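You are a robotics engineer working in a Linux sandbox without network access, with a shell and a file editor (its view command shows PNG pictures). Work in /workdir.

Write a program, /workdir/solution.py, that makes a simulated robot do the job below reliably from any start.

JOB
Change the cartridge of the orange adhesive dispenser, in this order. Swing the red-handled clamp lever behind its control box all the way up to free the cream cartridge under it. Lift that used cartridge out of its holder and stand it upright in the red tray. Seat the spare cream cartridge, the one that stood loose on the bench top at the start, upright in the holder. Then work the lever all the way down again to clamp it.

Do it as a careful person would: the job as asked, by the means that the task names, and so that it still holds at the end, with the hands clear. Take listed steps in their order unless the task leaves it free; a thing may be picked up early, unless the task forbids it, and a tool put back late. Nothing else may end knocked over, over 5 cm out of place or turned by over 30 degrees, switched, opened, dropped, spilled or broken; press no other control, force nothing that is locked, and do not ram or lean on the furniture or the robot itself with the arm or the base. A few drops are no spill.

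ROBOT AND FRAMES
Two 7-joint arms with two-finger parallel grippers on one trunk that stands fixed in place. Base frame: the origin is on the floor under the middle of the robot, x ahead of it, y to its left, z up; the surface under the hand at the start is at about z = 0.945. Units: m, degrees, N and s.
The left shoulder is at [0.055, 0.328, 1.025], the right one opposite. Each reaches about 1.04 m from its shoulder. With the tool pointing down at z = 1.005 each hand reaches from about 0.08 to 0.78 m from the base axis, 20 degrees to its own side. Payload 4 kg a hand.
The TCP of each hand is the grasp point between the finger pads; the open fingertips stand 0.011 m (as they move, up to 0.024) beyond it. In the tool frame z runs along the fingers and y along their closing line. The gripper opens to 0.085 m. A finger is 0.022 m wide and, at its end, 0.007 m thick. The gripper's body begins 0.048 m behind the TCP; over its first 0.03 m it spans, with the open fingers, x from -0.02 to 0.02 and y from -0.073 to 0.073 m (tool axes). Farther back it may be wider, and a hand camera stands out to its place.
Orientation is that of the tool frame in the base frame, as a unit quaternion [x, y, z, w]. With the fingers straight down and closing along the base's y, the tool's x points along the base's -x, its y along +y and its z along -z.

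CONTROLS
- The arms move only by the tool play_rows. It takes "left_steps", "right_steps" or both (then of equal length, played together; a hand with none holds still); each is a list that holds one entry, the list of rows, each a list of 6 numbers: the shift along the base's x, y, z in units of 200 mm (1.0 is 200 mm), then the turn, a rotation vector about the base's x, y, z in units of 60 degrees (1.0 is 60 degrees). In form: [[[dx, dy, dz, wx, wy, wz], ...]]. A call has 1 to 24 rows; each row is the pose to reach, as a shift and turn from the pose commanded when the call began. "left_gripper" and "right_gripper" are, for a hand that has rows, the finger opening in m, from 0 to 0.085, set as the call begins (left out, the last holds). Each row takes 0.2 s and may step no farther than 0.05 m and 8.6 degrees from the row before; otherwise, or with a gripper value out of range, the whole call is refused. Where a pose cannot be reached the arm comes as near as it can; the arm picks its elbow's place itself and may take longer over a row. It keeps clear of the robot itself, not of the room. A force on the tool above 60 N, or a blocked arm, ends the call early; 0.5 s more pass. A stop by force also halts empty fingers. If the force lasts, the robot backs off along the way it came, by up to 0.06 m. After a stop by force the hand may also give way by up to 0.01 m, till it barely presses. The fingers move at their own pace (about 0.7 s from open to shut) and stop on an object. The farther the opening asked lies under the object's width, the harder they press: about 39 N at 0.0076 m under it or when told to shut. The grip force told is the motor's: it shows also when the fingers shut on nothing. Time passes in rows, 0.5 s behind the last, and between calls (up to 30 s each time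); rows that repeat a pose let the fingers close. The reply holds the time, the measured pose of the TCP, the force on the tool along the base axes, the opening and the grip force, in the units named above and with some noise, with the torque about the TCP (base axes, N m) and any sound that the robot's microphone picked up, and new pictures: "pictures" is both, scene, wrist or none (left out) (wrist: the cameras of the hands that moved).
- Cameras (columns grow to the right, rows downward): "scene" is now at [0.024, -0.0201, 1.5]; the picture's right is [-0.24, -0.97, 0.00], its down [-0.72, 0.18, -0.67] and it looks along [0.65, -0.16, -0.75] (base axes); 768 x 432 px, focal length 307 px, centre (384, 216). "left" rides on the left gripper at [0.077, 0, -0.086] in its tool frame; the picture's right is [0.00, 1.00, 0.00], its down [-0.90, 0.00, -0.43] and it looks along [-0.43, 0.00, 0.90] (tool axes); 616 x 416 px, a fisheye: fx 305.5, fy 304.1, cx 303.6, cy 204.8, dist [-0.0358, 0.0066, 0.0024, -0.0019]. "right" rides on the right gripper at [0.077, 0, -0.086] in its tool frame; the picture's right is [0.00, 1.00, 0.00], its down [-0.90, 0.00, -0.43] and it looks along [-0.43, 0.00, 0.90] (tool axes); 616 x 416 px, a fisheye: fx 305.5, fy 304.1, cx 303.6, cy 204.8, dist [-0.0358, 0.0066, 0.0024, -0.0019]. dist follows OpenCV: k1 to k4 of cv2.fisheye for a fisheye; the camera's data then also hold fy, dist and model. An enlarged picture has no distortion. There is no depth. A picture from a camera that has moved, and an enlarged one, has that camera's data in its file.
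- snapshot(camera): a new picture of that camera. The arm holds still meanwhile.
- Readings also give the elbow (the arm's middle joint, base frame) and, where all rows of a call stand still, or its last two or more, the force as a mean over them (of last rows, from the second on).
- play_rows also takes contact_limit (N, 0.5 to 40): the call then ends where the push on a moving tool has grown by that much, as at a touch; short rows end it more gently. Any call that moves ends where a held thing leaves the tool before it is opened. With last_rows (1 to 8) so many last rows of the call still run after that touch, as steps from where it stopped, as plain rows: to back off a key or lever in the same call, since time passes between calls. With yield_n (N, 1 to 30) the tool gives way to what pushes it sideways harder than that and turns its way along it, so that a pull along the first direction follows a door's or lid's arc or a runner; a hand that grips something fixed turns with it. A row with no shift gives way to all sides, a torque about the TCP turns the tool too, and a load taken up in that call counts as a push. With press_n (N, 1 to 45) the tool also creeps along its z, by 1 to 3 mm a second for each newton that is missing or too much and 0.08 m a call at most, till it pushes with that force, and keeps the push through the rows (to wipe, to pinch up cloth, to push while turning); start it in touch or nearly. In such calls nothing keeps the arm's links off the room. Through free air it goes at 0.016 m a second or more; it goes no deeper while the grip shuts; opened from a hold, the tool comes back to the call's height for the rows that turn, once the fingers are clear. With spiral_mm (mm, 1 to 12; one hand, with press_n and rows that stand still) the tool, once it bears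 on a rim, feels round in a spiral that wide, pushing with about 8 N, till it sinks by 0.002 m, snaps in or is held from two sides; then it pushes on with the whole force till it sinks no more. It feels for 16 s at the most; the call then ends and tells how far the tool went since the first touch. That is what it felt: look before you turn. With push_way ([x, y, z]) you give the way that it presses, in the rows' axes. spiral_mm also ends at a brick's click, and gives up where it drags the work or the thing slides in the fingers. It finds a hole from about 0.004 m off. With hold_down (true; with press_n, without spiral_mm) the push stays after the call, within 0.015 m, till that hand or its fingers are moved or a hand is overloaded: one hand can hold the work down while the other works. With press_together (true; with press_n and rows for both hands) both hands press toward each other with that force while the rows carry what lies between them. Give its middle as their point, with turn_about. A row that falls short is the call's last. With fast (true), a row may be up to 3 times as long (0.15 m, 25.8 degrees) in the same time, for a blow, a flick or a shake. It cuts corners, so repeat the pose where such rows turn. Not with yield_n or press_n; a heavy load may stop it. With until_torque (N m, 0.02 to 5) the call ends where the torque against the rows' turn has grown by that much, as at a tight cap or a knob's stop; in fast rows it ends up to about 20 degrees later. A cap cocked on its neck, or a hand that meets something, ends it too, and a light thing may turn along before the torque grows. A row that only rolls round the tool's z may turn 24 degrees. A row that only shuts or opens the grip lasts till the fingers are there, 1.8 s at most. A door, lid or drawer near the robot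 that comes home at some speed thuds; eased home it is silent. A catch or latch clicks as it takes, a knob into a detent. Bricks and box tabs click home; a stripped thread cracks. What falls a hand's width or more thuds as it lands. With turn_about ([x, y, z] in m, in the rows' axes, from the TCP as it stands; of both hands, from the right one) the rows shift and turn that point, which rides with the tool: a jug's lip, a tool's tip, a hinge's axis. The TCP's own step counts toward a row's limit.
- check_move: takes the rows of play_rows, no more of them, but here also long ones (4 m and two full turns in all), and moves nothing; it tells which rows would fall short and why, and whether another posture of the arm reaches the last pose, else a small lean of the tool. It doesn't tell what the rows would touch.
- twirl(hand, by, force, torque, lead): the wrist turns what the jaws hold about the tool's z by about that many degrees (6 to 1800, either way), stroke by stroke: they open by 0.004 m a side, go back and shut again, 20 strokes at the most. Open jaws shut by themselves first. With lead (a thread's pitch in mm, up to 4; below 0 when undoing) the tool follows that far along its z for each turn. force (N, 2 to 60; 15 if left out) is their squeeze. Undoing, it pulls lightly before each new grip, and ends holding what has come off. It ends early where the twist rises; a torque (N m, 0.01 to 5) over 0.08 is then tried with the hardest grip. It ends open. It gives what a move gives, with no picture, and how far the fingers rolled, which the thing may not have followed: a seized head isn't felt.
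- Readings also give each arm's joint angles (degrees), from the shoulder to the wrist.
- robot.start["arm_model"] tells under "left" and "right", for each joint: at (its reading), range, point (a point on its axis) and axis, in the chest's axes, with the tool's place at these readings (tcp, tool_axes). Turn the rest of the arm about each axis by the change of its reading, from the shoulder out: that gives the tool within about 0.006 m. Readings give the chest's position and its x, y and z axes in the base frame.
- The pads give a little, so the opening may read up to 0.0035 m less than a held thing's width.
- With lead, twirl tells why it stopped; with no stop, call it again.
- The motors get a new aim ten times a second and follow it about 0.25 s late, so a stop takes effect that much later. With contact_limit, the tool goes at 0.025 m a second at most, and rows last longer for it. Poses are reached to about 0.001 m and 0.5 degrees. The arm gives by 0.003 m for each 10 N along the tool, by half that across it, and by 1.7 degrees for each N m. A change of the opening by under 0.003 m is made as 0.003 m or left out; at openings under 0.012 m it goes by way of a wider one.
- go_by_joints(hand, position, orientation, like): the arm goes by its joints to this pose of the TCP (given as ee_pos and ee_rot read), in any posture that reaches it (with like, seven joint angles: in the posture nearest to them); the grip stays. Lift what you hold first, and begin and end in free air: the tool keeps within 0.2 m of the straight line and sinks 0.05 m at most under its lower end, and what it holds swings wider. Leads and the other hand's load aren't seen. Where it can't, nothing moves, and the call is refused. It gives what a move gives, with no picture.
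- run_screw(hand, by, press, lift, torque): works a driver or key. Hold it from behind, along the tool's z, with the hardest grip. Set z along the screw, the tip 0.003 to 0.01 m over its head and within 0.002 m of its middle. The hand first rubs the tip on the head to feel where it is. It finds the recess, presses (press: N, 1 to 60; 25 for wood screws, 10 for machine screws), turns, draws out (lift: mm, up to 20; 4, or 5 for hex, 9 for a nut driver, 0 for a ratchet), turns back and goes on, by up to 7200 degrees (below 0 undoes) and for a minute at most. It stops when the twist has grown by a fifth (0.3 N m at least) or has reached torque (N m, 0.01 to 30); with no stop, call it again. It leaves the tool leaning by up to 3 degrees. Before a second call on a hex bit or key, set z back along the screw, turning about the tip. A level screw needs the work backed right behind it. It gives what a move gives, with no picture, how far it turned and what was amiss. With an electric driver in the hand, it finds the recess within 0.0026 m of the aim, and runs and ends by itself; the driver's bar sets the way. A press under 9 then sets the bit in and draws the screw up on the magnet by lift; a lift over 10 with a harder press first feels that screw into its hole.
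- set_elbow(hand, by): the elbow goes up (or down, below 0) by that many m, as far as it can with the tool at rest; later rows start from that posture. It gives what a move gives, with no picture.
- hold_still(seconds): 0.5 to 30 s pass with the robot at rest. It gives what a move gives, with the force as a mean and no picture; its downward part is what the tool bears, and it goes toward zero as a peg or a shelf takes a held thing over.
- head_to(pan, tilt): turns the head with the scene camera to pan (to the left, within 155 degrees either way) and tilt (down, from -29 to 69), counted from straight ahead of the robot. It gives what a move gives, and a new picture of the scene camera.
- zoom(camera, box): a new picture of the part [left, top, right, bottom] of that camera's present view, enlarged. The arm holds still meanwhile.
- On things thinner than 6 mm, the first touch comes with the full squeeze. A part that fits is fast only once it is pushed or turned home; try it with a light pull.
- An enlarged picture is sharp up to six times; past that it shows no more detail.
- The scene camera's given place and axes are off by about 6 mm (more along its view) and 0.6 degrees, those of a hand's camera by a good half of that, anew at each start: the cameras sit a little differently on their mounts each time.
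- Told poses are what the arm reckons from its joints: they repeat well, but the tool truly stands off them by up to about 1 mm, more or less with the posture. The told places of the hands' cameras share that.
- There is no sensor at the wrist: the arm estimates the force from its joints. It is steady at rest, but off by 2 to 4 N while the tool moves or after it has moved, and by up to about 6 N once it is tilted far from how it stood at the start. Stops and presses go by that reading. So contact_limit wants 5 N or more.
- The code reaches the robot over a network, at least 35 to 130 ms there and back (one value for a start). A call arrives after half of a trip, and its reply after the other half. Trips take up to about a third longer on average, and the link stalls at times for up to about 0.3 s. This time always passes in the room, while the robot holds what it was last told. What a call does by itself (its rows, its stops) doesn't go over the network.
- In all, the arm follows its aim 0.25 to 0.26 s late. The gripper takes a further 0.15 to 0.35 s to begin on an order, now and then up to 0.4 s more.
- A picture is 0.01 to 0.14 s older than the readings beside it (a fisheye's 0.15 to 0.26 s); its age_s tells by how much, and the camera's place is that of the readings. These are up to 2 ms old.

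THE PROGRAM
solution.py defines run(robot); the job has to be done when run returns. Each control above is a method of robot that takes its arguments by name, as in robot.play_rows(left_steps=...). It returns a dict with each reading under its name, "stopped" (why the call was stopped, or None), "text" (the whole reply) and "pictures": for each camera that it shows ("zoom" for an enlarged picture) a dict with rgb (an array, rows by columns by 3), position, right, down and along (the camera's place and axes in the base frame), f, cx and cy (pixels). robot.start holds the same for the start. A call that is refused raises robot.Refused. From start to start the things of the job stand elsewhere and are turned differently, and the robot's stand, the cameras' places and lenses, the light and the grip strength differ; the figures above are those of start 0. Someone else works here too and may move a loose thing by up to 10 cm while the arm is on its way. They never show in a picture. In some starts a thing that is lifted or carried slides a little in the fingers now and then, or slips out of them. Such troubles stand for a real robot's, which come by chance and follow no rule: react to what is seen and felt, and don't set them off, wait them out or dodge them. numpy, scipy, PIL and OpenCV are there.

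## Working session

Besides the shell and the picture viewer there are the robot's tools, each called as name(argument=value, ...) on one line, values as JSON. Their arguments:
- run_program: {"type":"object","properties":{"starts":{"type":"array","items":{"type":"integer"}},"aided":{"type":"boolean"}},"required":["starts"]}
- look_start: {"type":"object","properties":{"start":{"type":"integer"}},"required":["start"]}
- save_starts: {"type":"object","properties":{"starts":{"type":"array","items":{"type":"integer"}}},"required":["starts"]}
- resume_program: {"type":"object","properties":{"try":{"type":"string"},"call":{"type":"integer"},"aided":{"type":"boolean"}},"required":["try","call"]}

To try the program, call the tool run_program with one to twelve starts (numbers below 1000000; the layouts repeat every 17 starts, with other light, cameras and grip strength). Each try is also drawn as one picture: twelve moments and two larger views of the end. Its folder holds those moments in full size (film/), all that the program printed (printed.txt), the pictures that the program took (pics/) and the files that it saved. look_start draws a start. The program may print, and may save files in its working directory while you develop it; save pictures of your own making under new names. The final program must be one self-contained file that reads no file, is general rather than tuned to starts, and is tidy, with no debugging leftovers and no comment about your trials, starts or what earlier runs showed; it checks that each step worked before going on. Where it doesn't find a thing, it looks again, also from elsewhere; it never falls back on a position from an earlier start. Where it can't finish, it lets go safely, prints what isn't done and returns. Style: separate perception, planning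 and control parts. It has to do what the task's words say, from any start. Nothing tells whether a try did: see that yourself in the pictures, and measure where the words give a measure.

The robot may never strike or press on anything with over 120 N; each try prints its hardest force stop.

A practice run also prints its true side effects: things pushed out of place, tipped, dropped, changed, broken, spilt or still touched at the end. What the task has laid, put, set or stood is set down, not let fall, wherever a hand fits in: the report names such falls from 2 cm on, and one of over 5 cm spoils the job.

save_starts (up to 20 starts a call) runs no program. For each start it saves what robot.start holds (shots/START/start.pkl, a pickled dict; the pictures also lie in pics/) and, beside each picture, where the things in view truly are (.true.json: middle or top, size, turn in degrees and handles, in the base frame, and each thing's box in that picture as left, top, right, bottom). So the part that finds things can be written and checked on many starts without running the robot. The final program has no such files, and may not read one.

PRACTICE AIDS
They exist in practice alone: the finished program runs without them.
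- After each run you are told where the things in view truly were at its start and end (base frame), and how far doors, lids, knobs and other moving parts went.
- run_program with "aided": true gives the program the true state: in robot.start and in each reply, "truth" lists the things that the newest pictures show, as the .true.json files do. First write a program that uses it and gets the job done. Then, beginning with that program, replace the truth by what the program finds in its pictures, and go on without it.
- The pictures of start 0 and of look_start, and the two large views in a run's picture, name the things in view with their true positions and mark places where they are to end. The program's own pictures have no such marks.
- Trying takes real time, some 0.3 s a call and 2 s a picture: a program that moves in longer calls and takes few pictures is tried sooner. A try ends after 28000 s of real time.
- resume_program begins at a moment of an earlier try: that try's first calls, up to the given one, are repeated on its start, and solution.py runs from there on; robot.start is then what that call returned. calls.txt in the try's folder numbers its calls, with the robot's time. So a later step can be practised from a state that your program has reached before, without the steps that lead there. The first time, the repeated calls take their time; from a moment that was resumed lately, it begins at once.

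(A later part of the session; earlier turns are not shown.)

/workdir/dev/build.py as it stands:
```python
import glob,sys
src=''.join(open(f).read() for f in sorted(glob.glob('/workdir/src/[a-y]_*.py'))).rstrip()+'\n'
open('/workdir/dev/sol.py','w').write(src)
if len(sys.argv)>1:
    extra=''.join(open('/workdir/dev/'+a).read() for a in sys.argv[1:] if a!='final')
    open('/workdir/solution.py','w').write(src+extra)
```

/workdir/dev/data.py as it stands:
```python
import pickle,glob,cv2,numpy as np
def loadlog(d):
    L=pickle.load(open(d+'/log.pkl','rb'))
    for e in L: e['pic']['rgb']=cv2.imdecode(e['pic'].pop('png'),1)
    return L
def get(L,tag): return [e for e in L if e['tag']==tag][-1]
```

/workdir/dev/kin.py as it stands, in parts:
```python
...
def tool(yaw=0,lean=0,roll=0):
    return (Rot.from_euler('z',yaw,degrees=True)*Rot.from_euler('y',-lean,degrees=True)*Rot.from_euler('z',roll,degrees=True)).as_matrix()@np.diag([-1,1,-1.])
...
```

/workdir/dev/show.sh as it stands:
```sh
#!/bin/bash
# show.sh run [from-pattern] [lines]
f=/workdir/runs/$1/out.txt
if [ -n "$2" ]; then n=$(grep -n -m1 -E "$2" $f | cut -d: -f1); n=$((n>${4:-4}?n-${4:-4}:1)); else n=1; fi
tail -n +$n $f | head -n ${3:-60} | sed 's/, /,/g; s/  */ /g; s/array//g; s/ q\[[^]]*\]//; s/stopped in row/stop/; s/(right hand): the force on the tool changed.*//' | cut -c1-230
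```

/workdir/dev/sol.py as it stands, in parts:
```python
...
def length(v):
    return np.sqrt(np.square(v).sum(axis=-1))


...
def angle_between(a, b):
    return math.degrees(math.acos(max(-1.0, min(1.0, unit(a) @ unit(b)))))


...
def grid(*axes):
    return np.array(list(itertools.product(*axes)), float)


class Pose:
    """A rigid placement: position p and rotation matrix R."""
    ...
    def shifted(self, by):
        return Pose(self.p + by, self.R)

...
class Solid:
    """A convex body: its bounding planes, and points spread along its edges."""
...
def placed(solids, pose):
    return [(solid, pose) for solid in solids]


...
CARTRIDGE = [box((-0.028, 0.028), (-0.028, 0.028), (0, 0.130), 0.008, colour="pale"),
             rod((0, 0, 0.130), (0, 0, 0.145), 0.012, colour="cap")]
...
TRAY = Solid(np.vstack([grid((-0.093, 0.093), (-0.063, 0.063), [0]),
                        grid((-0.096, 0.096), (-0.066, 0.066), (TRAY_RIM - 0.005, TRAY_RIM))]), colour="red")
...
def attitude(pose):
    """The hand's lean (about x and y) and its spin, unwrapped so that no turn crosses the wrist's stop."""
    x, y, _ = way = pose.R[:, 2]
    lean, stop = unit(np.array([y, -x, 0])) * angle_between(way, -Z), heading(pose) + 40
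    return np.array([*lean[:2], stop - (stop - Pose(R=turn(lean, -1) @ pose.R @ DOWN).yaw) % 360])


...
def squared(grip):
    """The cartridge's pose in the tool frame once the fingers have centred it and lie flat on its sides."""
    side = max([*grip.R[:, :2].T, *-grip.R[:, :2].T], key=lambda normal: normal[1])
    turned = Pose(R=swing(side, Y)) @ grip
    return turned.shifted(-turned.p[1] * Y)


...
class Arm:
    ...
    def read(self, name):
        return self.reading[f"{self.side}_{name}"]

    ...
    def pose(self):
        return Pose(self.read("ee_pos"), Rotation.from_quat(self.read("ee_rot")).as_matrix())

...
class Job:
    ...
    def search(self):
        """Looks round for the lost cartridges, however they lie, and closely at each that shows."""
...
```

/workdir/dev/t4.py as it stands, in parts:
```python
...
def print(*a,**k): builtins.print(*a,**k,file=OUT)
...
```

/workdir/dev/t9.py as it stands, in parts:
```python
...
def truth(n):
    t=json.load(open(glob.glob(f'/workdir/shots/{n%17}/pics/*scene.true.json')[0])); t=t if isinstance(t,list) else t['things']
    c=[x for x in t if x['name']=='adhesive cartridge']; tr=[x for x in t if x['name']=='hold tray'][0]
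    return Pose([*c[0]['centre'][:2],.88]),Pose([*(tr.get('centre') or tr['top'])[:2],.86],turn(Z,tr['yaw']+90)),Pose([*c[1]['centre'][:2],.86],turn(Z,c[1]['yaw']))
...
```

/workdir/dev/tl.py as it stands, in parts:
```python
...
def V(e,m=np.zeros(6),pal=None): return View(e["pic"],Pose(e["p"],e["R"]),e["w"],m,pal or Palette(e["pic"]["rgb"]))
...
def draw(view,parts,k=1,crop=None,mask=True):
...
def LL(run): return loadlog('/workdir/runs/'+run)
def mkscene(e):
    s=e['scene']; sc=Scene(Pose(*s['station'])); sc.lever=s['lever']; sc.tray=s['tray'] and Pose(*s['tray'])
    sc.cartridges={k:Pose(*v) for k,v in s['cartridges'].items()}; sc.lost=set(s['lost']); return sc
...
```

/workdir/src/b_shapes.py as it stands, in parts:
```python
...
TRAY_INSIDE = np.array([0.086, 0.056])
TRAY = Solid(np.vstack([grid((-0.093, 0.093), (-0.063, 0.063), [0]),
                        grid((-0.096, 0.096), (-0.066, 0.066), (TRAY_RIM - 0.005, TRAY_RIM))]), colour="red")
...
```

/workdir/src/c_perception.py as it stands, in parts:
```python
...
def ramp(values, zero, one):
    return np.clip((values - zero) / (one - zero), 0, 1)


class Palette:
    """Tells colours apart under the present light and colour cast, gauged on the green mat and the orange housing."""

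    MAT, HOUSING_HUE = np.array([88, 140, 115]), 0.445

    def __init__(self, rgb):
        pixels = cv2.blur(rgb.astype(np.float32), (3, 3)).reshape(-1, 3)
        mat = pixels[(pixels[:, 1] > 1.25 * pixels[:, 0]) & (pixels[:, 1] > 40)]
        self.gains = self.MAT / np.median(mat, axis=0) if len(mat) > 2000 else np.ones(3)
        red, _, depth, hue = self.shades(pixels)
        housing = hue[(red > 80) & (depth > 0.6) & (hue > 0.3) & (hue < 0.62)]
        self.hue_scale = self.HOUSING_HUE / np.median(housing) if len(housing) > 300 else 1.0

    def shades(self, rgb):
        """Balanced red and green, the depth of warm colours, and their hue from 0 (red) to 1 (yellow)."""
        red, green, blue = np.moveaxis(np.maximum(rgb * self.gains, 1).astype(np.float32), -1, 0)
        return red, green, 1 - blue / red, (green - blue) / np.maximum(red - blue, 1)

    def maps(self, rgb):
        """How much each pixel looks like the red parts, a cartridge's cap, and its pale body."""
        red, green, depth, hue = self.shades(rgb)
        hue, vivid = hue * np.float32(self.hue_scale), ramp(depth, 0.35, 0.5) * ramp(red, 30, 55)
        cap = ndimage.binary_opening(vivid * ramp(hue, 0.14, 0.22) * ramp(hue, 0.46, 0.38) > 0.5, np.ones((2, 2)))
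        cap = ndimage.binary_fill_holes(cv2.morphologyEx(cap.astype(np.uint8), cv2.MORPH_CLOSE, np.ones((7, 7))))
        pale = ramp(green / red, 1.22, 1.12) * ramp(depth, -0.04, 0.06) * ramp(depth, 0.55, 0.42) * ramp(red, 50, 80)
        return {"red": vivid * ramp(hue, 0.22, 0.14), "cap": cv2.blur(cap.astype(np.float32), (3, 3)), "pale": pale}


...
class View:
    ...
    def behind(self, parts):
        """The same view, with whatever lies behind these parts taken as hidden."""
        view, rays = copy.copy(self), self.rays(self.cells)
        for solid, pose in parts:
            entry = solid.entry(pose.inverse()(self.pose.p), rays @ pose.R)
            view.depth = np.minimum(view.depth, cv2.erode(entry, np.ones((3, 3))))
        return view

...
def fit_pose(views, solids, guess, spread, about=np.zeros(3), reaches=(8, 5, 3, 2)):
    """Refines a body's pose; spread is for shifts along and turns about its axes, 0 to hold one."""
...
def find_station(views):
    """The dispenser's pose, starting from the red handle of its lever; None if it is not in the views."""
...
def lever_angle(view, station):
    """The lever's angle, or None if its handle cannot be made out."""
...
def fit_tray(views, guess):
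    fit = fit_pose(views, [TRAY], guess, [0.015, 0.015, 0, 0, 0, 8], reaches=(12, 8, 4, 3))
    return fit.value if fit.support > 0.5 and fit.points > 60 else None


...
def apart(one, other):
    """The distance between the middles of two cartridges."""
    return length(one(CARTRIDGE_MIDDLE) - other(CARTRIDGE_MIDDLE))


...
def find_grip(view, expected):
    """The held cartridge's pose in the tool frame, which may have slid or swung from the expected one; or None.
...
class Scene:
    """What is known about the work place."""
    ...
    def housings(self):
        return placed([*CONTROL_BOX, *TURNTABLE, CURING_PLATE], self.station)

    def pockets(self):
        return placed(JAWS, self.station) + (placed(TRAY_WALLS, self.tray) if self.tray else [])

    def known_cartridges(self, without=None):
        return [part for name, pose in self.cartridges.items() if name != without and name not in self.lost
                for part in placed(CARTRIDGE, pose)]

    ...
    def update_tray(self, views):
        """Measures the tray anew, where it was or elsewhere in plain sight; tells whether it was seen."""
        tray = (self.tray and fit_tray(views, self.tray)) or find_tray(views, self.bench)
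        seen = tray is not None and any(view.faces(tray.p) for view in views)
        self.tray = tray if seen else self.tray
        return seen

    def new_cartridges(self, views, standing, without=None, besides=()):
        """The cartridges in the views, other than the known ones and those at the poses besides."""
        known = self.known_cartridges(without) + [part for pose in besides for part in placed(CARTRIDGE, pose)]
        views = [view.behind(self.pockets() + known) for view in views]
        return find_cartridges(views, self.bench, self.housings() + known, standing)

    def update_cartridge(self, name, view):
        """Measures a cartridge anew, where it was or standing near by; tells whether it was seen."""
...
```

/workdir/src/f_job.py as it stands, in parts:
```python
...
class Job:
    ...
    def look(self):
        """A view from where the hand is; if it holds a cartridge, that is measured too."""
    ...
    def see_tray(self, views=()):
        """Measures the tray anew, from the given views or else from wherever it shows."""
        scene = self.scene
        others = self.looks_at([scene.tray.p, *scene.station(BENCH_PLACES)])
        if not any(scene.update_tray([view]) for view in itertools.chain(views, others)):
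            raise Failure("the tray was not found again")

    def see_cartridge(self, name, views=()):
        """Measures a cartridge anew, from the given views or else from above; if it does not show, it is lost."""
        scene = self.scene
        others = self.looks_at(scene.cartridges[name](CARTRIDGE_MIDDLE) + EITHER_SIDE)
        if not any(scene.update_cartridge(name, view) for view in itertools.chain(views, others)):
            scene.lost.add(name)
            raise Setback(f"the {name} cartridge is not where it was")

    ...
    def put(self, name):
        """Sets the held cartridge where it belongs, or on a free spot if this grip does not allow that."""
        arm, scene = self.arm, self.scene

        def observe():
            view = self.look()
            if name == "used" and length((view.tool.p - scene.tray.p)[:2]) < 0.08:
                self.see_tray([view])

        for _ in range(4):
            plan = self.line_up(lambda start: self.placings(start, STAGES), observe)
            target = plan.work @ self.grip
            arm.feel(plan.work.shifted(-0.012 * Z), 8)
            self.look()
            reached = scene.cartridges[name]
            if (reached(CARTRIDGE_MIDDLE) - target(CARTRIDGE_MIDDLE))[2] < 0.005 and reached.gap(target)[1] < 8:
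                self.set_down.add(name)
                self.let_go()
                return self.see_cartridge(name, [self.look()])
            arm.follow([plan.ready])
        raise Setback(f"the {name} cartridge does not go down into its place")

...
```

```bash
cd /workdir/dev; sed -i 's/np.array(\[88, 140, 115\]), 0.445/np.array([86, 136, 112]), 0.47/' ../src/c_perception.py; python build.py
cat > replay.py <<'EOF'
"""Replays the perception on logged pictures, optionally recoloured."""
from t9 import *
import sol,multiprocessing as mp,warnings; warnings.simplefilter('ignore')
np.set_printoptions(precision=2)
def recolour(rgb,ev,cast,rng):
    x=(rgb/255.)**2.2; lin=x/np.maximum(1-0.8*x**2,.05)**.5*ev; y=lin/(1+0.8*lin**2)**.5
    return np.clip(np.minimum(y,1)**(1/2.2)*255*cast+rng.normal(0,1.5,rgb.shape),0,255).astype(np.uint8)
CASES={'asis':(1,(1,1,1)),'bright-cyan':(2.2,(.86,1,1.08)),'bright-warm':(2.2,(1.06,1,.85)),'dark-blue':(.45,(.9,1,1.15)),'dark-magenta':(.45,(1.12,.93,1.05))}
def one(arg):
    run,case=arg; n=int(run.split('start')[1]); st,tr,sp=truth(n); L=loadlog(run); rng=np.random.default_rng(0)
    if case!='asis':
        for e in L: e['pic']['rgb']=recolour(e['pic']['rgb'],*CASES[case],rng)
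    pal=Palette(L[0]['pic']['rgb']); out=dict(scale=round(float(pal.hue_scale),2)); k=sum(1 for e in L if not e['scene']); views=[V(e,pal=pal) for e in L[:k]]
    s=None
    for j in range(2,k+1):
        s=s or find_station(views[:j])
    out['st']=s and round(1e3*length(s.p-st.p)); sc=Scene(s or st); views=[v.behind(sc.housings()) for v in views]
    first=[e for e in L[k:] if 'spare' not in e['scene']['cartridges'] or not e['scene']['tray']]; sp_f=None
    for e in first:
        v=V(e,pal=pal).behind(sc.housings()); views.append(v); sc.update_tray([v]) or sc.update_tray(views)
        for p in sc.new_cartridges(views,True) or sc.new_cartridges([v],True):
            if apart(p,sc.station)>.08: sp_f=sp_f or p
    out['tray']=sc.tray and round(1e3*length(sc.tray.p-tr.p)); out['spare']=sp_f and round(1e3*length(sp_f.p-sp.p))
    sup={'grip':[],'cart':[],'lever':[]}; last=[]; fe=sol.fit_edges
    def spy(*a,**k): r=fe(*a,**k); last.append(r.support); return r
    sol.fit_edges=spy
    for e,nx in zip(L,L[1:]+L[-1:]):
        if not e['scene'] or e['scene']['lost'] or not e['mount'].any(): continue
        sc=mkscene(e); v=V(e,e['mount'],pal); last.clear()
        if e['held']:
            g=find_grip(v.behind(sc.pockets()),squared(Pose(*e['grip']))); sup['grip'].append(max(last or [1]) if g else 0)
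        elif abs(attitude(v.tool)[2]+90)<3 and v.tool.p[2]>1.05 and v.tool.p[0]>.5:
            a=lever_angle(v.behind(sc.housings()),sc.station); sup['lever'].append(last[-1] if a is not None else 0)
        elif sc.lever>50:
            for nm,p in sc.cartridges.items():
                if length(p(.112*Z)-v.tool.p)<.1 and length(p(.112*Z)-v.tool.p)>.05:
                    ok=sc.update_cartridge(nm,v.behind(sc.housings())); sup['cart'].append(max(last) if ok else 0)
    sol.fit_edges=fe
    out.update({k:round(min(v),2) for k,v in sup.items() if v}); return n,case,out
if __name__=='__main__':
    runs=sorted(glob.glob('/workdir/runs/'+sys.argv[1])); cases=sys.argv[2:] or list(CASES)
    with mp.Pool(2) as P:
        for c in cases:
            R=P.map(one,[(r,c) for r in runs]); print(c)
            for key in('scale','st','tray','spare','grip','cart','lever'): print('  %-6s'%key,*['%5s'%o.get(key,'-') for _,_,o in R])
EOF
OMP_NUM_THREADS=1 OPENBLAS_NUM_THREADS=1 python replay.py '014_*'
```

```text
asis
  scale   1.01  0.99  1.05  0.98   1.0  0.84  1.02  0.97  1.01  0.99  0.99  0.98
  st         7     2     3     2     4     5     6     7     5     4     4     4
  tray       6     3     4     1     4     4     8     7     5     3     5     3
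  spare      9     2     3     1     4     6     8     9     4     4     5     5
  grip    0.79  0.74  0.87  0.77  0.84     -  0.83  0.86  0.84  0.81  0.82  0.85
  cart    0.84  0.82  0.85  0.85  0.86     -  0.86  0.87  0.86  0.86  0.86  0.87
  lever   0.63  0.75  0.74  0.75  0.76     -  0.68  0.63  0.69  0.74  0.75  0.76
bright-cyan
  scale   0.82  0.81  0.86  0.81  0.82   1.0   0.8  0.79   0.8  0.83  0.83  0.79
  st         7     2     3     2     4     5     6     8     4     4     4     4
  tray       5     3     4     2     4     5     8     7     5     3     5     3
  spare      9     1     3     1     4  None     8     9     4     5  None     4
  grip    0.76  0.72  0.85  0.76   0.8     -  0.75  0.81  0.81  0.78  0.77  0.78
  cart    0.82  0.76  0.85  0.82  0.81     -  0.81  0.79  0.84  0.82     0     0
  lever   0.62  0.73  0.73  0.75  0.76     -  0.68  0.61  0.68  0.75  0.74  0.76
bright-warm
  scale   0.84  0.82  0.94  0.81  0.84   0.8  0.82   0.8  0.83  0.83  0.81  0.82
  st         7     2     3     2     4     5     6     8     4     4     4     4
  tray       5     3     4     1     4     4     8     7     5     3     5     3
  spare      9     2     3     1     4     6     8     9     4     4     4     4
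  grip    0.76  0.73  0.84  0.77  0.81     -   0.8   0.8  0.82   0.8  0.79  0.75
  cart    0.82  0.78  0.84  0.79  0.81     -   0.8     0  0.83   0.8  0.79     0
  lever   0.64  0.75  0.74  0.76  0.77     -  0.69  0.61  0.67  0.74  0.74  0.76
dark-blue
  scale   0.97  1.09   1.0  0.99  1.01  0.79  1.04   1.0  1.03  0.96  1.13  1.07
  st         7     3     4     3     4     4     6     7     5     4     4     4
  tray       5     3     4     2     4     4     8     7     5     3     6     3
  spare      8     2     3     1     4  None     7     9     4     4     5     5
  grip    0.78  0.74  0.87  0.75  0.83     -  0.81  0.85  0.83   0.8  0.81  0.84
  cart    0.85  0.83  0.85  0.85  0.87     -  0.86  0.88  0.87  0.85  0.87  0.88
  lever   0.64  0.73  0.73  0.74  0.75     -  0.66  0.63  0.67  0.74  0.76  0.76
dark-magenta
  scale   1.12  1.16  1.11  1.14  1.12  1.03  1.18   1.1  1.15   1.1  1.22  1.13
  st         7     2     3     3     4     5     6     7     5     3     4     4
  tray       5     2     4     1     4     4    11     7     5     3     6     3
  spare      9     2     3     1     4     6     7     9     4     4     5     5
  grip    0.78  0.74  0.87  0.77  0.83     -  0.83  0.88  0.85  0.82  0.82  0.85
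  cart    0.84  0.83  0.85  0.85  0.86     -  0.86  0.88  0.86  0.86  0.87  0.88
  lever   0.65  0.72  0.72  0.75  0.76     -  0.69  0.63  0.66  0.74  0.75  0.76
```

```bash
cd /workdir/dev; cat > t11.py <<'EOF'
from replay import *
ims=[]
for run,case,idx in[('014_start110','bright-cyan',3),('014_start111','bright-warm',None),('014_start105','dark-blue',9)]:
    L=LL(run); rng=np.random.default_rng(0)
    for e in L: e['pic']['rgb']=recolour(e['pic']['rgb'],*CASES[case],rng)
    pal=Palette(L[0]['pic']['rgb'])
    if idx is None:
        for i,e in enumerate(L):
            if e['scene'] and not e['held'] and e['scene']['lever']>50 and not e['scene']['lost']:
                sc=mkscene(e); v=V(e,e['mount'],pal)
                for nm,p in sc.cartridges.items():
                    if .05<length(p(.112*Z)-v.tool.p)<.1 and not sc.update_cartridge(nm,v.behind(sc.housings())): idx=i; print(i,nm)
    v=V(L[idx],pal=pal); print(pal.gains,pal.hue_scale)
    ims.append(np.vstack([v.rgb,np.dstack([v.colours[k] for k in('red','cap','pale')])*255]).astype(np.uint8))
cv2.imwrite('/tmp/a.png',cv2.resize(np.hstack(ims)[...,::-1],None,fx=.75,fy=.75,interpolation=cv2.INTER_AREA))
EOF
python t11.py
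```

```text
[0.72 0.72 0.64] 0.82827616
8 used
27 spare
[0.67 0.76 0.9 ] 0.82051045
[1.27 1.11 0.8 ] 0.7940014
```

View /tmp/a.png

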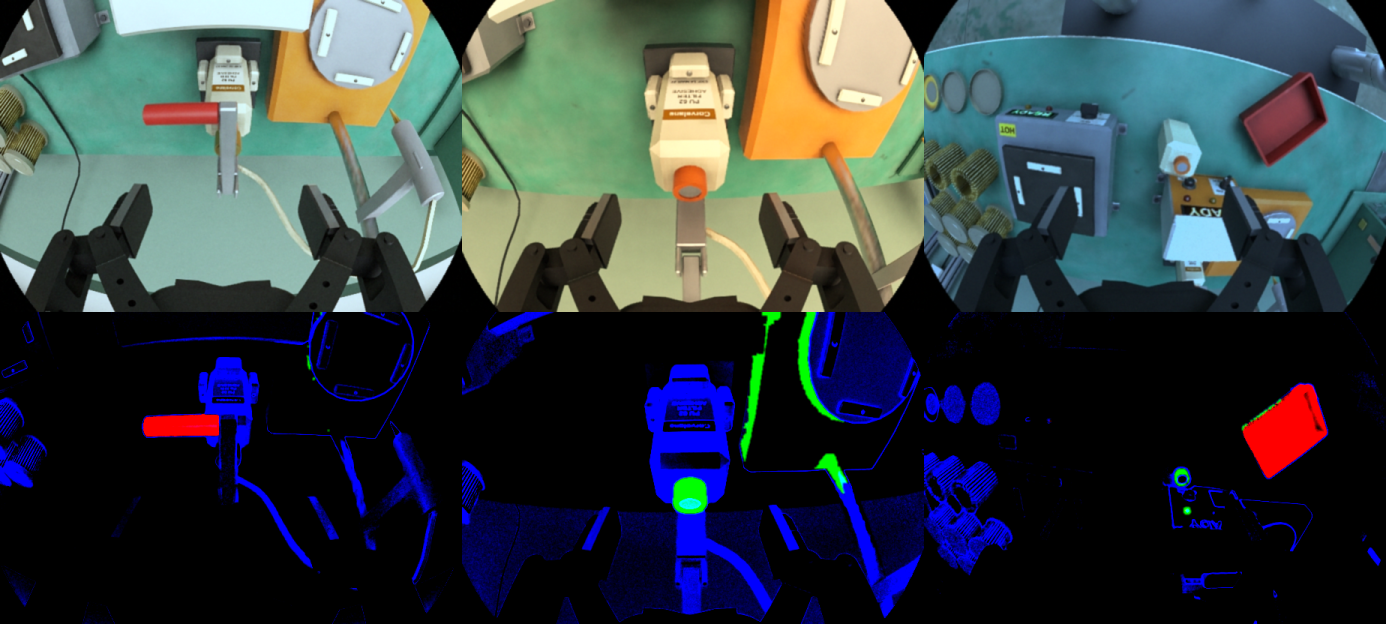

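```bash
cd /workdir; python - <<'EOF'
def sub(f,a,b):
    s=open(f).read(); assert s.count(a)==1,(f,a,s.count(a)); open(f,'w').write(s.replace(a,b))
P='src/c_perception.py'
sub(P,'''        pale = ramp(green / red, 1.22, 1.12) * ramp(depth, -0.04, 0.06) * ramp(depth, 0.55, 0.42) * ramp(red, 50, 80)
''','''        glare = 0.25 * ramp(rgb.max(axis=-1), 205, 240)
        pale = (ramp(green / red - glare / 2, 1.22, 1.12) * ramp(depth + glare, -0.04, 0.06)
                * ramp(depth, 0.55, 0.42) * ramp(red, 50, 80))
''')
EOF
cd dev; python build.py; OMP_NUM_THREADS=1 OPENBLAS_NUM_THREADS=1 python replay.py '014_*' asis bright-cyan bright-warm
```

```text
asis
  scale   1.01  0.99  1.05  0.98   1.0  0.84  1.02  0.97  1.01  0.99  0.99  0.98
  st         7     2     3     2     4     5     6     7     5     4     4     4
  tray       6     2     4     1     4     4     8     7     5     3     5     3
  spare      9     2     3     1     4     6     8     9     4     4     5     5
  grip    0.79  0.74  0.87  0.77  0.84     -  0.83  0.86  0.84  0.81  0.82  0.85
  cart    0.84  0.82  0.85  0.84  0.86     -  0.86  0.87  0.86  0.86  0.86  0.87
  lever   0.63  0.75  0.74  0.75  0.76     -  0.68  0.63  0.69  0.74  0.75  0.76
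bright-cyan
  scale   0.82  0.81  0.86  0.81  0.82   1.0   0.8  0.79   0.8  0.83  0.83  0.79
  st         7     2     3     2     4     5     6     8     4     4     4     4
  tray       5     3     4     2     4     5     8     7     5     3     5     3
  spare      9     2     3     2     4  None     8     9     4     5     4     5
  grip    0.75  0.72  0.85  0.76  0.82     -  0.81  0.82  0.81  0.78  0.76  0.81
  cart    0.83   0.8  0.85  0.82  0.83     -  0.81  0.79  0.84  0.82  0.83  0.82
  lever   0.62  0.73  0.73  0.75  0.76     -  0.68  0.61  0.68  0.75  0.74  0.76
bright-warm
  scale   0.84  0.82  0.94  0.81  0.84   0.8  0.82   0.8  0.83  0.83  0.81  0.82
  st         7     2     3     2     4     5     6     8     4     4     3     4
  tray       6     3     4     1     4     4     8     7     5     3     5     3
  spare      9     2     3     1     4     6     8     9     4     4     4     5
  grip    0.77  0.73  0.84  0.77  0.81     -  0.81  0.81  0.82   0.8  0.79  0.82
  cart    0.82  0.79  0.84  0.82  0.81     -   0.8  0.79  0.83   0.8  0.81  0.81
  lever   0.64  0.75  0.74  0.76  0.77     -  0.69  0.61  0.67  0.74  0.74  0.76
```

```bash
cd /workdir/dev; for r in 014_start103 014_start111; do ./show.sh $r "slipped" 7 6 | cut -c1-190; grep -E "identify|^pick|^put" ../runs/$r/out.txt | cut -c1-150; done
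```

```text
 play t149.5 n20 p[0.66,-0.0714,1.184] F[-0.3,-1.0,-5.1] w0.0562/24.3 
 play t151.0 n4 p[0.6623,-0.0721,1.0678] F[3.8,0.0,14.7] w0.0562/24.1 
 play t151.8 n1 p[0.6615,-0.0701,1.057] F[7.2,1.6,24.0] w0.0562/25.3 
 play t152.6 n1 p[0.66,-0.0706,1.0499] F[8.1,3.8,23.6] w0.0562/24.4 
 look 17 [ 0.6598 -0.0706 1.05 ] a[ 1. -21. 0.] | held [ 0.0819 -0.0012 0.1054] tilt 27.4 | T 
 play t162.2 n19 {'contact_limit': 20} p[0.6301,-0.0855,1.1836] F[0.1,-0.4,-1.3] w0.032/1.7 stop 17 (right hand): the held thing left the tool; the commanded pose is now the measured one 
>>> Setback: the cartridge slipped out of the fingers.
pick used
put used
pick spare
put spare
   identify None 0.0s {'used': ([0.3764, 0.2792, 0.9345], 0, 19), 'spare': ([0.5654, -0.2051, 0.888], 88, -126)}
pick spare
put spare
pick spare
put spare
 look 15 [ 0.3206 -0.0667 0.9724] a[ 3. -20. 9.] | T 
 play t120.5 n2 {'right_gripper': 0.0} p[0.3205,-0.0671,0.9724] F[-2.5,0.0,0.4] w0.0561/38.8 
 play t124.6 n12 {'contact_limit': 25} p[0.3216,-0.066,1.0316] F[-1.3,-1.7,-4.6] w0.0561/39.7 
 look 16 [ 0.3218 -0.0661 1.0314] a[ 3. -20. 9.] | held [0.0372 0.0003 0.1061] tilt 0.4 | T 
put spare
 play t128.4 n20 p[0.4474,-0.0611,1.1875] F[-1.5,-1.1,0.5] w0.0405/1.5 stop 10 (right hand): the held thing left the tool; the commanded pose is now the measured one 
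>>> Setback: the cartridge slipped out of the fingers.
pick used
put used
pick spare
put spare
   identify None 0.0s {'used': ([0.3658, 0.2074, 0.9366], 0, 23), 'spare': ([0.3951, -0.0613, 0.9316], 0, 7)}
pick spare
put spare
```

```bash
cd /workdir/dev; ./show.sh 014_start103 "^pick spare" 26 0 | cut -c1-190; cat > t12.py <<'EOF'
from tl import *
L=LL('014_start103'); ims=[]
for i in(16,17):
    e=L[i]; v=V(e,e['mount']); g=find_grip(v,Pose(*e['grip'])); print(g.p)
    ims.append(draw(v,placed(CARTRIDGE,v.tool@g),mask=False))
cv2.imwrite('/tmp/a.png',np.hstack(ims)[...,::-1])
EOF
python t12.py
```

```text
pick spare
 play t125.0 n2 {'right_gripper': 0.08} p[0.3547,0.2723,1.0549] F[-0.5,0.6,-1.3] w0.0806/0.1 
 play t129.5 n17 p[0.1952,-0.124,1.0434] F[-0.8,-0.3,-0.2] w0.0803/0.0 
 look 14 [ 0.1952 -0.1238 1.0438] a[ 12. -16. 39.] | T 
 update_cartridge True 0.1s {'used': ([0.3764,0.28,0.9349],0,19),'spare': ([0.215,-0.1088,0.9312],0,-51)}
 play t132.0 n1 p[0.195,-0.1249,1.0409] F[-0.3,0.1,-0.4] w0.0806/0.2 
 play t135.7 n15 {'contact_limit': 10} p[0.2148,-0.109,0.9702] F[0.5,-0.2,-0.2] w0.0803/0.0 
 look 15 [ 0.2148 -0.1087 0.9707] a[ 13. -16. 39.] | T 
 play t139.1 n2 {'right_gripper': 0.0} p[0.215,-0.1088,0.9707] F[-0.2,0.0,-0.2] w0.0562/25.1 
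 play t143.3 n12 {'contact_limit': 25} p[0.2153,-0.1088,1.031] F[0.8,0.1,-4.4] w0.0562/24.4 
 look 16 [ 0.2154 -0.109 1.0306] a[ 13. -16. 39.] | held [ 0.0385 -0.0003 0.1053] tilt 0.3 | T 
put spare
 play t149.5 n20 p[0.66,-0.0714,1.184] F[-0.3,-1.0,-5.1] w0.0562/24.3 
 play t151.0 n4 p[0.6623,-0.0721,1.0678] F[3.8,0.0,14.7] w0.0562/24.1 
 play t151.8 n1 p[0.6615,-0.0701,1.057] F[7.2,1.6,24.0] w0.0562/25.3 
 play t152.6 n1 p[0.66,-0.0706,1.0499] F[8.1,3.8,23.6] w0.0562/24.4 
 look 17 [ 0.6598 -0.0706 1.05 ] a[ 1. -21. 0.] | held [ 0.0819 -0.0012 0.1054] tilt 27.4 | T 
 play t162.2 n19 {'contact_limit': 20} p[0.6301,-0.0855,1.1836] F[0.1,-0.4,-1.3] w0.032/1.7 stop 17 (right hand): the held thing left the tool; the commanded pose is now the measured one 
>>> Setback: the cartridge slipped out of the fingers.
free_hand
let_go
 play t164.5 n2 {'right_gripper': 0.08} p[0.6304,-0.0856,1.1835] F[-0.2,-0.2,-1.0] w0.0799/0.1 
 play t165.7 n3 p[0.6136,-0.0854,1.2334] F[0.1,0.2,-1.6] w0.0799/0.1 
go_home
 play t168.2 n9 p[0.3502,-0.2199,1.2345] F[-0.6,0.0,-0.6] w0.0799/0.0 
 go_b t169.9 n0 p[0.35,-0.2201,1.2354] F[-1.3,-0.3,-0.5] w0.0799/0.0 
[ 0.0385 -0.0003  0.1053]
[ 0.0821 -0.0012  0.1051]
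```

View /tmp/a.png

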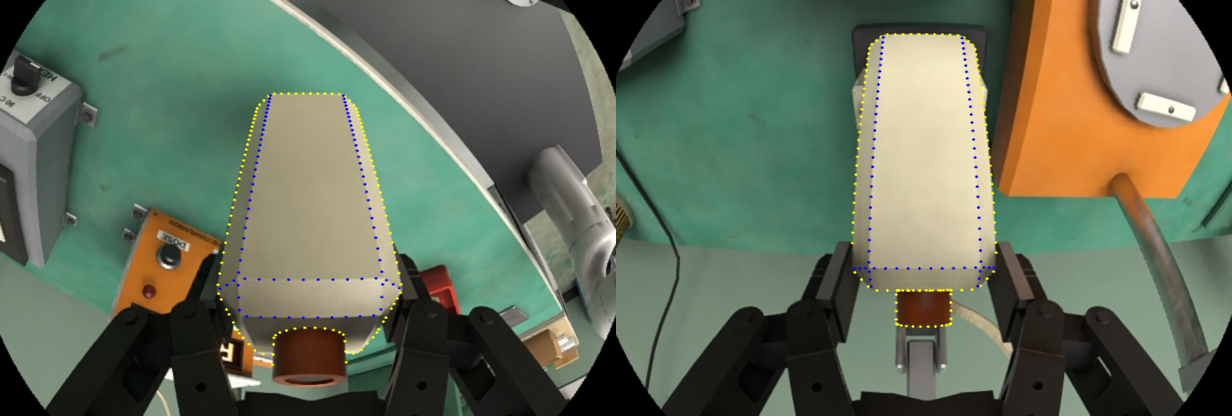

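```bash
cd /workdir/dev; cat > slides.py <<'EOF'
import sys,glob,re,numpy as np
for d in sorted(glob.glob('/workdir/runs/'+sys.argv[1])):
    out=[];last=None
    for l in open(d+'/out.txt'):
        if l.startswith('pick'): last=None
        m=re.search(r'look (\d+) \[(.*?)\].*held \[(.*?)\] tilt ([\d.]+)',l)
        if m:
            g=np.array(m[3].split(),float); 
            if last is None: last=np.array([.0383,0,.1052]) if float(m[4])<30 else g
            if np.linalg.norm(g-last)>.004: out.append('look%s z%.2f d%s tilt%s'%(m[1],float(m[2].split()[2]),((g-last)*1e3).round().astype(int).tolist(),m[4]))
            last=g
        if 'left the tool' in l or l.startswith('DROP '): out.append(('OUT ' if 'left' in l else 'DROP ')+re.search(r'\[([-\d. ,]*)\]',l)[1])
    if out: print(d.split('/')[-1],*out,sep=' | ')
EOF
python slides.py '01[34]_*'
```

```text
013_start56 | DROP 0.418 0.156 1.186 | DROP  0.614 -0.054  1.187
013_start57 | DROP 0.522 0.033 1.216 | look19 z1.04 d[-3, 0, 10] tilt4.4 | DROP  0.351 -0.093  1.187 | OUT 0.3431, -0.1389, 1.1865 | OUT 0.3567, -0.2054, 0.9519
013_start58 | DROP 0.507 0.011 1.188 | DROP  0.508 -0.072  1.174
013_start59 | DROP 0.431 0.13  1.215 | OUT 0.3401, -0.0971, 1.1856 | look55 z0.98 d[-3, 0, 3] tilt1.7
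013_start60 | OUT 0.7099, -0.0208, 1.036 | DROP  0.711 -0.016  1.016 | look27 z1.05 d[-150, 0, -44] tilt0.2 | DROP  0.452 -0.061  1.187
014_start102 | look16 z1.03 d[46, 0, -25] tilt0.3
014_start103 | look11 z1.04 d[0, 0, 7] tilt1.5 | look17 z1.05 d[43, -1, 0] tilt27.4 | OUT 0.6301, -0.0855, 1.1836
014_start106 | look11 z1.04 d[0, 1, 10] tilt2.2
014_start111 | OUT 0.4474, -0.0611, 1.1875
```

```bash
cd /workdir/dev; python - <<'EOF'
import glob,re,numpy as np,json
rows=[]
for f in glob.glob('simlog/*.txt'):
    s=int(f.split('/')[1][:-4]); t=open(f).read(); m=re.search(r'DROP (\w+) \[(.*?)\]',t)
    if not m or s>135: continue
    tt=json.load(open(glob.glob(f'/workdir/shots/{s%17}/pics/*scene.true.json')[0])); tt=tt if isinstance(tt,list) else tt['things']
    c=[x for x in tt if x['name']=='adhesive cartridge'][0]['centre']
    p=np.array(m[2].split(),float)-[c[0],c[1],.88]; rows.append((m[1],round(p[0],2),round(p[1],2),round(p[2],2),s,'FAIL' in t.splitlines()[-1]))
for n in('used','spare'):
    print(n,' '.join(f"{'*' if r[5] else ''}({r[1]},{r[2]},{r[3]})" for r in sorted(rows) if r[0]==n).replace('0.','.'))
EOF
```

```text
used (-.42,.08,.28) (-.41,.08,.15) (-.41,.12,.22) (-.38,.24,.28) (-.38,.29,.28) (-.36,.23,.31) (-.36,.28,.32) (-.35,.23,.31) (-.34,.13,.19) (-.34,.2,.25) (-.34,.22,.28) (-.34,.23,.31) (-.34,.3,.25) (-.33,.28,.34) (-.32,.25,.31) (-.32,.31,.31) (-.32,.32,.38) (-.31,.11,.31) (-.31,.12,.31) (-.31,.18,.31) (-.31,.26,.34) (-.3,.3,.38) (-.28,.08,.31) (-.28,.1,.31) (-.28,.16,.31) (-.28,.24,.34) (-.27,.2,.31) (-.26,.21,.32) (-.26,.22,.32) (-.26,.22,.34) (-.25,.14,.31) (-.25,.14,.31) (-.25,.2,.32) (-.25,.24,.38) (-.24,.13,.31) (-.22,.05,.31) (-.2,.14,.31) (-.19,.12,.31) *(-.18,.08,.31) (-.18,.08,.31) (-.17,.14,.34) (-.16,.05,.31) (-.16,.13,.32) (-.15,.08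,.31) (-.14,.01,.31) (-.14,.11,.34) (-.12,.04,.31) (-.12,.08,.31) (-.11,.0,.31) (-.1,.07,.38) (-.09,-.02,.31) *(-.05,.01,.34) *(-.04,-.02,.31) *(-.04,.01,.34) (-.02,-.01,.22) (-.02,-.01,.25) (-.02,-.01,.25) (-.02,-.01,.27) (-.02,-.01,.34) (-.01,-.0,.21) (-.01,-.0,.21) (-.01,-.0,.32) (-.0,.0,.14) (-.0,.0,.17) (-.0,.0,.17) (.0,.0,.2) (.0,.0,.24) (.0,.0,.31)
spare (-.44,-.04,.15) (-.44,-.04,.21) (-.43,-.05,.21) (-.43,-.05,.28) (-.41,-.04,.15) (-.39,-.05,.28) (-.38,-.03,.31) (-.38,-.03,.31) (-.38,-.03,.31) (-.38,-.03,.31) (-.36,-.05,.31) (-.33,-.09,.15) (-.32,-.1,.24) (-.32,-.1,.28) *(-.32,-.1,.31) (-.31,-.03,.31) (-.3,-.1,.23) (-.3,-.08,.13) (-.3,-.04,.15) (-.3,-.03,.31) (-.29,-.07,.12) (-.26,-.06,.29) (-.26,-.06,.29) (-.26,-.03,.31) (-.25,-.02,.31) (-.24,-.04,.31) (-.24,-.02,.31) (-.23,-.02,.31) (-.22,-.04,.31) (-.21,-.04,.31) (-.21,-.02,.31) (-.21,-.02,.31) (-.2,-.02,.31) (-.18,-.02,.31) (-.17,-.05,.31) (-.17,-.02,.31) *(-.15,-.03,.31) (-.15,-.02,.31) *(-.14,-.02,.31) *(-.14,-.02,.31) *(-.13,-.01,.31) (-.12,-.04,.31) *(-.1,-.01,.31) (-.08,-.04,.29) (-.08,-.02,.29) (-.07,-.01,.31) (-.07,-.01,.31) (-.07,-.0,.31) (-.06,-.03,.31) (-.05,-.02,.24) *(-.04,-.02,.28) (-.03,-.0,.31) (-.03,-.0,.31) (-.02,-.01,.23) (-.02,-.01,.23) (.0,-.01,.18) (.0,-.0,.12) (.0,-.0,.13) (-.0,.0,.15) (-.0,.0,.24) (-.0,-.0,.24) (-.0,.0,.27) (-.0,.0,.31) (.01,-.06,.22)
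```

```bash
cd /workdir; python - <<'EOF'
def sub(f,a,b):
    s=open(f).read(); assert s.count(a)==1,(f,a,s.count(a)); open(f,'w').write(s.replace(a,b))
J='src/f_job.py'
sub(J,'''                return self.see_cartridge(name, [self.look()])
            arm.follow''','''                return self.see_cartridge(name, [observe()])
            arm.follow''')
sub(J,'''                self.see_tray([view])

        for _ in range(4):''','''                self.see_tray([view])
            return view

        for _ in range(4):''')
EOF
cd dev; python build.py dbg.py; python - <<'EOF'
from tl import *
for d in sorted(glob.glob('/workdir/runs/014_*')):
    L=loadlog(d); pal=Palette(L[0]['pic']['rgb']); o=[]
    for a,e in zip(L,L[1:]):
        if a['held']=='used' and not e['held'] and not e['scene']['lost']:
            sc=mkscene(e); t=sc.tray; v=V(e,e['mount'],pal).behind(sc.housings()); o.append((length((v.tool.p-t.p)[:2]).round(3),sc.update_tray([v]),length(sc.tray.p-t.p).round(4)))
    print(d[-3:],*o[0] if o else '',end='; ')
EOF
```

```text
100 0.026 True 0.0045; 101 0.025 True 0.0056; 102 0.026 True 0.002; 103 0.023 True 0.0006; 104 0.025 True 0.0003; 105; 106 0.02 True 0.0004; 107 0.026 True 0.0003; 108 0.025 True 0.0056; 109 0.025 True 0.0001; 110 0.025 True 0.0027; 111 0.025 False 0.0; 
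```

```bash
cd /workdir; python - <<'EOF'
def sub(f,a,b):
    s=open(f).read(); assert s.count(a)==1,(f,a,s.count(a)); open(f,'w').write(s.replace(a,b))
sub('src/c_perception.py','''        tray = (self.tray and fit_tray(views, self.tray))''','''        views = [view.behind(self.known_cartridges()) for view in views]
        tray = (self.tray and fit_tray(views, self.tray))''')
EOF
cd dev; python build.py dbg.py; python - <<'EOF'
from tl import *
for d in sorted(glob.glob('/workdir/runs/014_*')):
    L=loadlog(d); pal=Palette(L[0]['pic']['rgb']); o=[]
    for a,e in zip(L,L[1:]):
        if a['held']=='used' and not e['held'] and not e['scene']['lost']:
            for x in (L[L.index(a)-1] if 0 else a,e):
                sc=mkscene(e); t=sc.tray; v=V(x,x['mount'],pal).behind(sc.housings()+sc.known_cartridges())
                f=fit_pose([v], [TRAY], t, [0.015, 0.015, 0, 0, 0, 8], reaches=(12, 8, 4, 3))
                o.append((round(f.support,2),f.points,round(angle_between(t.p-v.pose.p,v.pose.R[:,2])),float(length(f.value.p-t.p).round(4))))
    print(d[-3:],*o)
EOF
```

```text
100 (1.0, 79, 15, 0.0002) (0.71, 126, 18, 0.0046)
101 (0.5, 137, 15, 0.0023) (0.77, 196, 18, 0.0056)
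102 (0.43, 196, 16, 0.0007) (0.53, 202, 18, 0.0003)
103 (0.6, 102, 15, 0.0003) (0.76, 130, 18, 0.0006)
104 (0.69, 194, 15, 0.0006) (0.7, 201, 18, 0.0003)
105
106 (0.64, 197, 14, 0.0003) (0.65, 202, 18, 0.0004)
107 (0.96, 100, 16, 0.0002) (0.92, 126, 18, 0.0002)
108 (0.68, 142, 15, 0.0007) (0.78, 198, 18, 0.0056)
109 (0.96, 96, 16, 0.0003) (0.96, 114, 19, 0.0001)
110 (1.0, 78, 15, 0.0001) (0.88, 154, 18, 0.0027)
111 (0.41, 191, 14, 0.005) (0.43, 201, 17, 0.006)
```

```bash
cd /workdir/dev; python - <<'EOF'
from t9 import *
ims=[]
for n in(102,111):
    L=LL('014_start%d'%n); pal=Palette(L[0]['pic']['rgb'])
    for a,e in zip(L,L[1:]):
        if a['held']=='used' and not e['held']:
            sc=mkscene(e); v=V(e,e['mount'],pal).behind(sc.housings()+sc.known_cartridges())
            f=fit_pose([v], [TRAY], sc.tray, [0.015, 0.015, 0, 0, 0, 8], reaches=(12, 8, 4, 3)); print(f.value.p,f.value.yaw,truth(n)[1].p,truth(n)[1].yaw)
            ims.append(draw(v,[(TRAY,f.value)],mask=False))
cv2.imwrite('/tmp/a.png',np.hstack(ims)[...,::-1])
EOF
```

```text
[0.2645 0.0921 0.8572] -76.6246539960567 [0.264 0.093 0.86 ] -77.0
[0.3696 0.2105 0.8617] -47.9779283472775 [0.366 0.206 0.86 ] 132.0
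```

View /tmp/a.png

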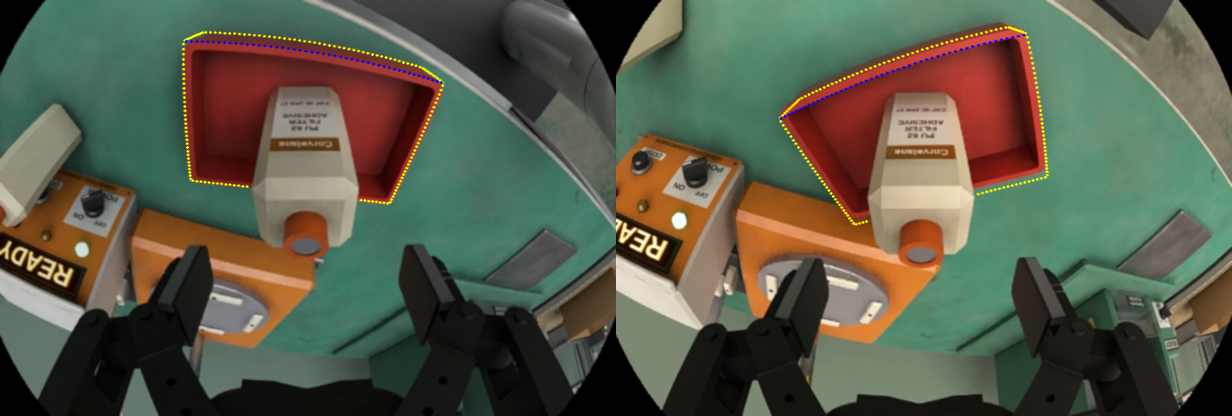

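```bash
cd /workdir/dev; cat > t13.py <<'EOF'
from t9 import *
VS=[]
for d in sorted(glob.glob('/workdir/runs/014_*')):
    n=int(d[-3:]); L=loadlog(d); pal=Palette(L[0]['pic']['rgb']); tr=truth(n)[1]
    for i,(a,e) in enumerate(zip(L,L[1:])):
        if a['held']=='used' and not e['held'] and not e['scene']['lost']:
            for x in (L[i-1],e,L[-1]):
                sc=mkscene(x); v=V(x,x['mount'],pal)
                if x['held']: sc.cartridges['used']=v.tool@Pose(*x['grip'])
                VS.append((v.behind(sc.housings()+sc.known_cartridges()),Pose([*tr.p[:2],sc.bench],tr.R)))
def model(b,t,h,lip): return Solid(np.vstack([grid((-.03-b,.03+b),(-b,b),[0]),grid((-.03-t,.03+t),(-t,t),(h-lip,h))]),colour='red')
def ev(T,zs=0,off=0,reaches=(12,8,4,3)):
    rng=np.random.default_rng(0)
    F=[fit_pose([v],[T],p.shifted(off*rng.normal(size=3)*[1,1,0]),[.015,.015,zs,0,0,8],reaches=reaches) for v,p in VS]
    s=np.array([f.support for f in F]); e=np.array([length((f.value.p-p.p)[:2]) for f,(v,p) in zip(F,VS)])
    return 'sup mean %.2f min %.2f  err mean %.1f max %.1f dz %.1f'%(s.mean(),s.min(),e.mean()*1e3,e.max()*1e3,1e3*np.mean([f.value.p[2]-p.p[2] for f,(v,p) in zip(F,VS)]))
if __name__=='__main__':
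  print(len(VS),'now',ev(TRAY))
  for b in(.060,.063,.066):
    for t in(.064,.065,.066):
      for h in(.040,.043): print(b,t,h,ev(model(b,t,h,.004)))
EOF
python t13.py
```

```text
33 now sup mean 0.82 min 0.51  err mean 1.6 max 7.0 dz 0.0
0.06 0.064 0.04 sup mean 0.61 min 0.26  err mean 3.2 max 5.6 dz 0.0
0.06 0.064 0.043 sup mean 0.66 min 0.29  err mean 2.2 max 4.3 dz 0.0
0.06 0.065 0.04 sup mean 0.63 min 0.28  err mean 1.8 max 5.9 dz 0.0
0.06 0.065 0.043 sup mean 0.83 min 0.47  err mean 1.7 max 4.5 dz 0.0
0.06 0.066 0.04 sup mean 0.86 min 0.65  err mean 1.4 max 7.1 dz 0.0
0.06 0.066 0.043 sup mean 0.64 min 0.35  err mean 1.4 max 4.8 dz 0.0
0.063 0.064 0.04 sup mean 0.63 min 0.26  err mean 3.7 max 6.9 dz 0.0
0.063 0.064 0.043 sup mean 0.70 min 0.29  err mean 2.5 max 6.5 dz 0.0
0.063 0.065 0.04 sup mean 0.65 min 0.28  err mean 2.5 max 7.7 dz 0.0
0.063 0.065 0.043 sup mean 0.81 min 0.53  err mean 2.4 max 7.0 dz 0.0
0.063 0.066 0.04 sup mean 0.82 min 0.52  err mean 1.6 max 7.0 dz 0.0
0.063 0.066 0.043 sup mean 0.62 min 0.38  err mean 1.8 max 6.7 dz 0.0
0.066 0.064 0.04 sup mean 0.58 min 0.26  err mean 4.3 max 6.7 dz 0.0
0.066 0.064 0.043 sup mean 0.64 min 0.29  err mean 3.4 max 6.3 dz 0.0
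0.066 0.065 0.04 sup mean 0.59 min 0.28  err mean 4.3 max 8.3 dz 0.0
0.066 0.065 0.043 sup mean 0.71 min 0.50  err mean 4.0 max 7.3 dz 0.0
0.066 0.066 0.04 sup mean 0.76 min 0.57  err mean 3.8 max 9.3 dz 0.0
0.066 0.066 0.043 sup mean 0.57 min 0.37  err mean 4.2 max 9.2 dz 0.0
```

```bash
cd /workdir/dev; python - <<'EOF'
from t13 import *
for b in(.058,.059,.060,.061):
  for t,h,lip in((.066,.040,.004),(.0655,.041,.004),(.066,.040,.002)):
    T=model(b,t,h,lip); print(b,t,h,lip,ev(T,0,.004),'| z free',ev(T,.002,.004))
EOF
```

```text
0.058 0.066 0.04 0.004 sup mean 0.88 min 0.65  err mean 1.5 max 9.2 dz 0.0 | z free sup mean 0.88 min 0.65  err mean 1.5 max 9.2 dz 0.3
0.058 0.0655 0.041 0.004 sup mean 0.88 min 0.65  err mean 1.4 max 5.9 dz 0.0 | z free sup mean 0.88 min 0.64  err mean 1.5 max 5.5 dz 0.6
0.058 0.066 0.04 0.002 sup mean 0.88 min 0.65  err mean 1.5 max 9.2 dz 0.0 | z free sup mean 0.88 min 0.65  err mean 1.5 max 9.2 dz 0.3
0.059 0.066 0.04 0.004 sup mean 0.88 min 0.65  err mean 1.5 max 6.7 dz 0.0 | z free sup mean 0.88 min 0.66  err mean 1.5 max 6.6 dz 0.3
0.059 0.0655 0.041 0.004 sup mean 0.87 min 0.65  err mean 1.5 max 6.2 dz 0.0 | z free sup mean 0.86 min 0.63  err mean 1.5 max 5.9 dz 0.6
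0.059 0.066 0.04 0.002 sup mean 0.87 min 0.66  err mean 1.4 max 6.7 dz 0.0 | z free sup mean 0.87 min 0.67  err mean 1.4 max 6.6 dz 0.3
0.06 0.066 0.04 0.004 sup mean 0.86 min 0.65  err mean 1.5 max 7.1 dz 0.0 | z free sup mean 0.86 min 0.64  err mean 1.4 max 7.0 dz 0.3
0.06 0.0655 0.041 0.004 sup mean 0.83 min 0.56  err mean 1.5 max 6.2 dz 0.0 | z free sup mean 0.84 min 0.57  err mean 1.6 max 5.9 dz 0.6
0.06 0.066 0.04 0.002 sup mean 0.86 min 0.64  err mean 1.4 max 7.1 dz 0.0 | z free sup mean 0.85 min 0.65  err mean 1.4 max 7.0 dz 0.3
0.061 0.066 0.04 0.004 sup mean 0.83 min 0.63  err mean 1.2 max 5.7 dz 0.0 | z free sup mean 0.83 min 0.60  err mean 1.3 max 5.5 dz 0.2
0.061 0.0655 0.041 0.004 sup mean 0.84 min 0.61  err mean 1.7 max 5.7 dz 0.0 | z free sup mean 0.84 min 0.60  err mean 1.7 max 5.6 dz 0.6
0.061 0.066 0.04 0.002 sup mean 0.83 min 0.64  err mean 1.2 max 5.7 dz 0.0 | z free sup mean 0.83 min 0.60  err mean 1.3 max 5.5 dz 0.3
```

```bash
cd /workdir; sed -i 's/TRAY = Solid(np.vstack(\[grid((-0.093, 0.093), (-0.063, 0.063), \[0\]),/TRAY = Solid(np.vstack([grid((-0.089, 0.089), (-0.059, 0.059), [0]),/' src/b_shapes.py; grep -n "^TRAY =" src/b_shapes.py; cd dev; python build.py dbg.py; python sim.py x 0 1 | cut -c1-150
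```

```text
16:TRAY = Solid(np.vstack([grid((-0.089, 0.089), (-0.059, 0.059), [0]),
1 ok used rel [-0.273  0.163  0.008] tilt 90 az -91 tray 0.0 0 calls 95 cpu 12 F 24 
0 ok used rel [-0.263  0.11   0.046] tilt 31 az -78 tray 0.0 0 calls 93 cpu 12 F 25 
dropped 2 ok 2 floor 0 undropped ok 0 of 0
```

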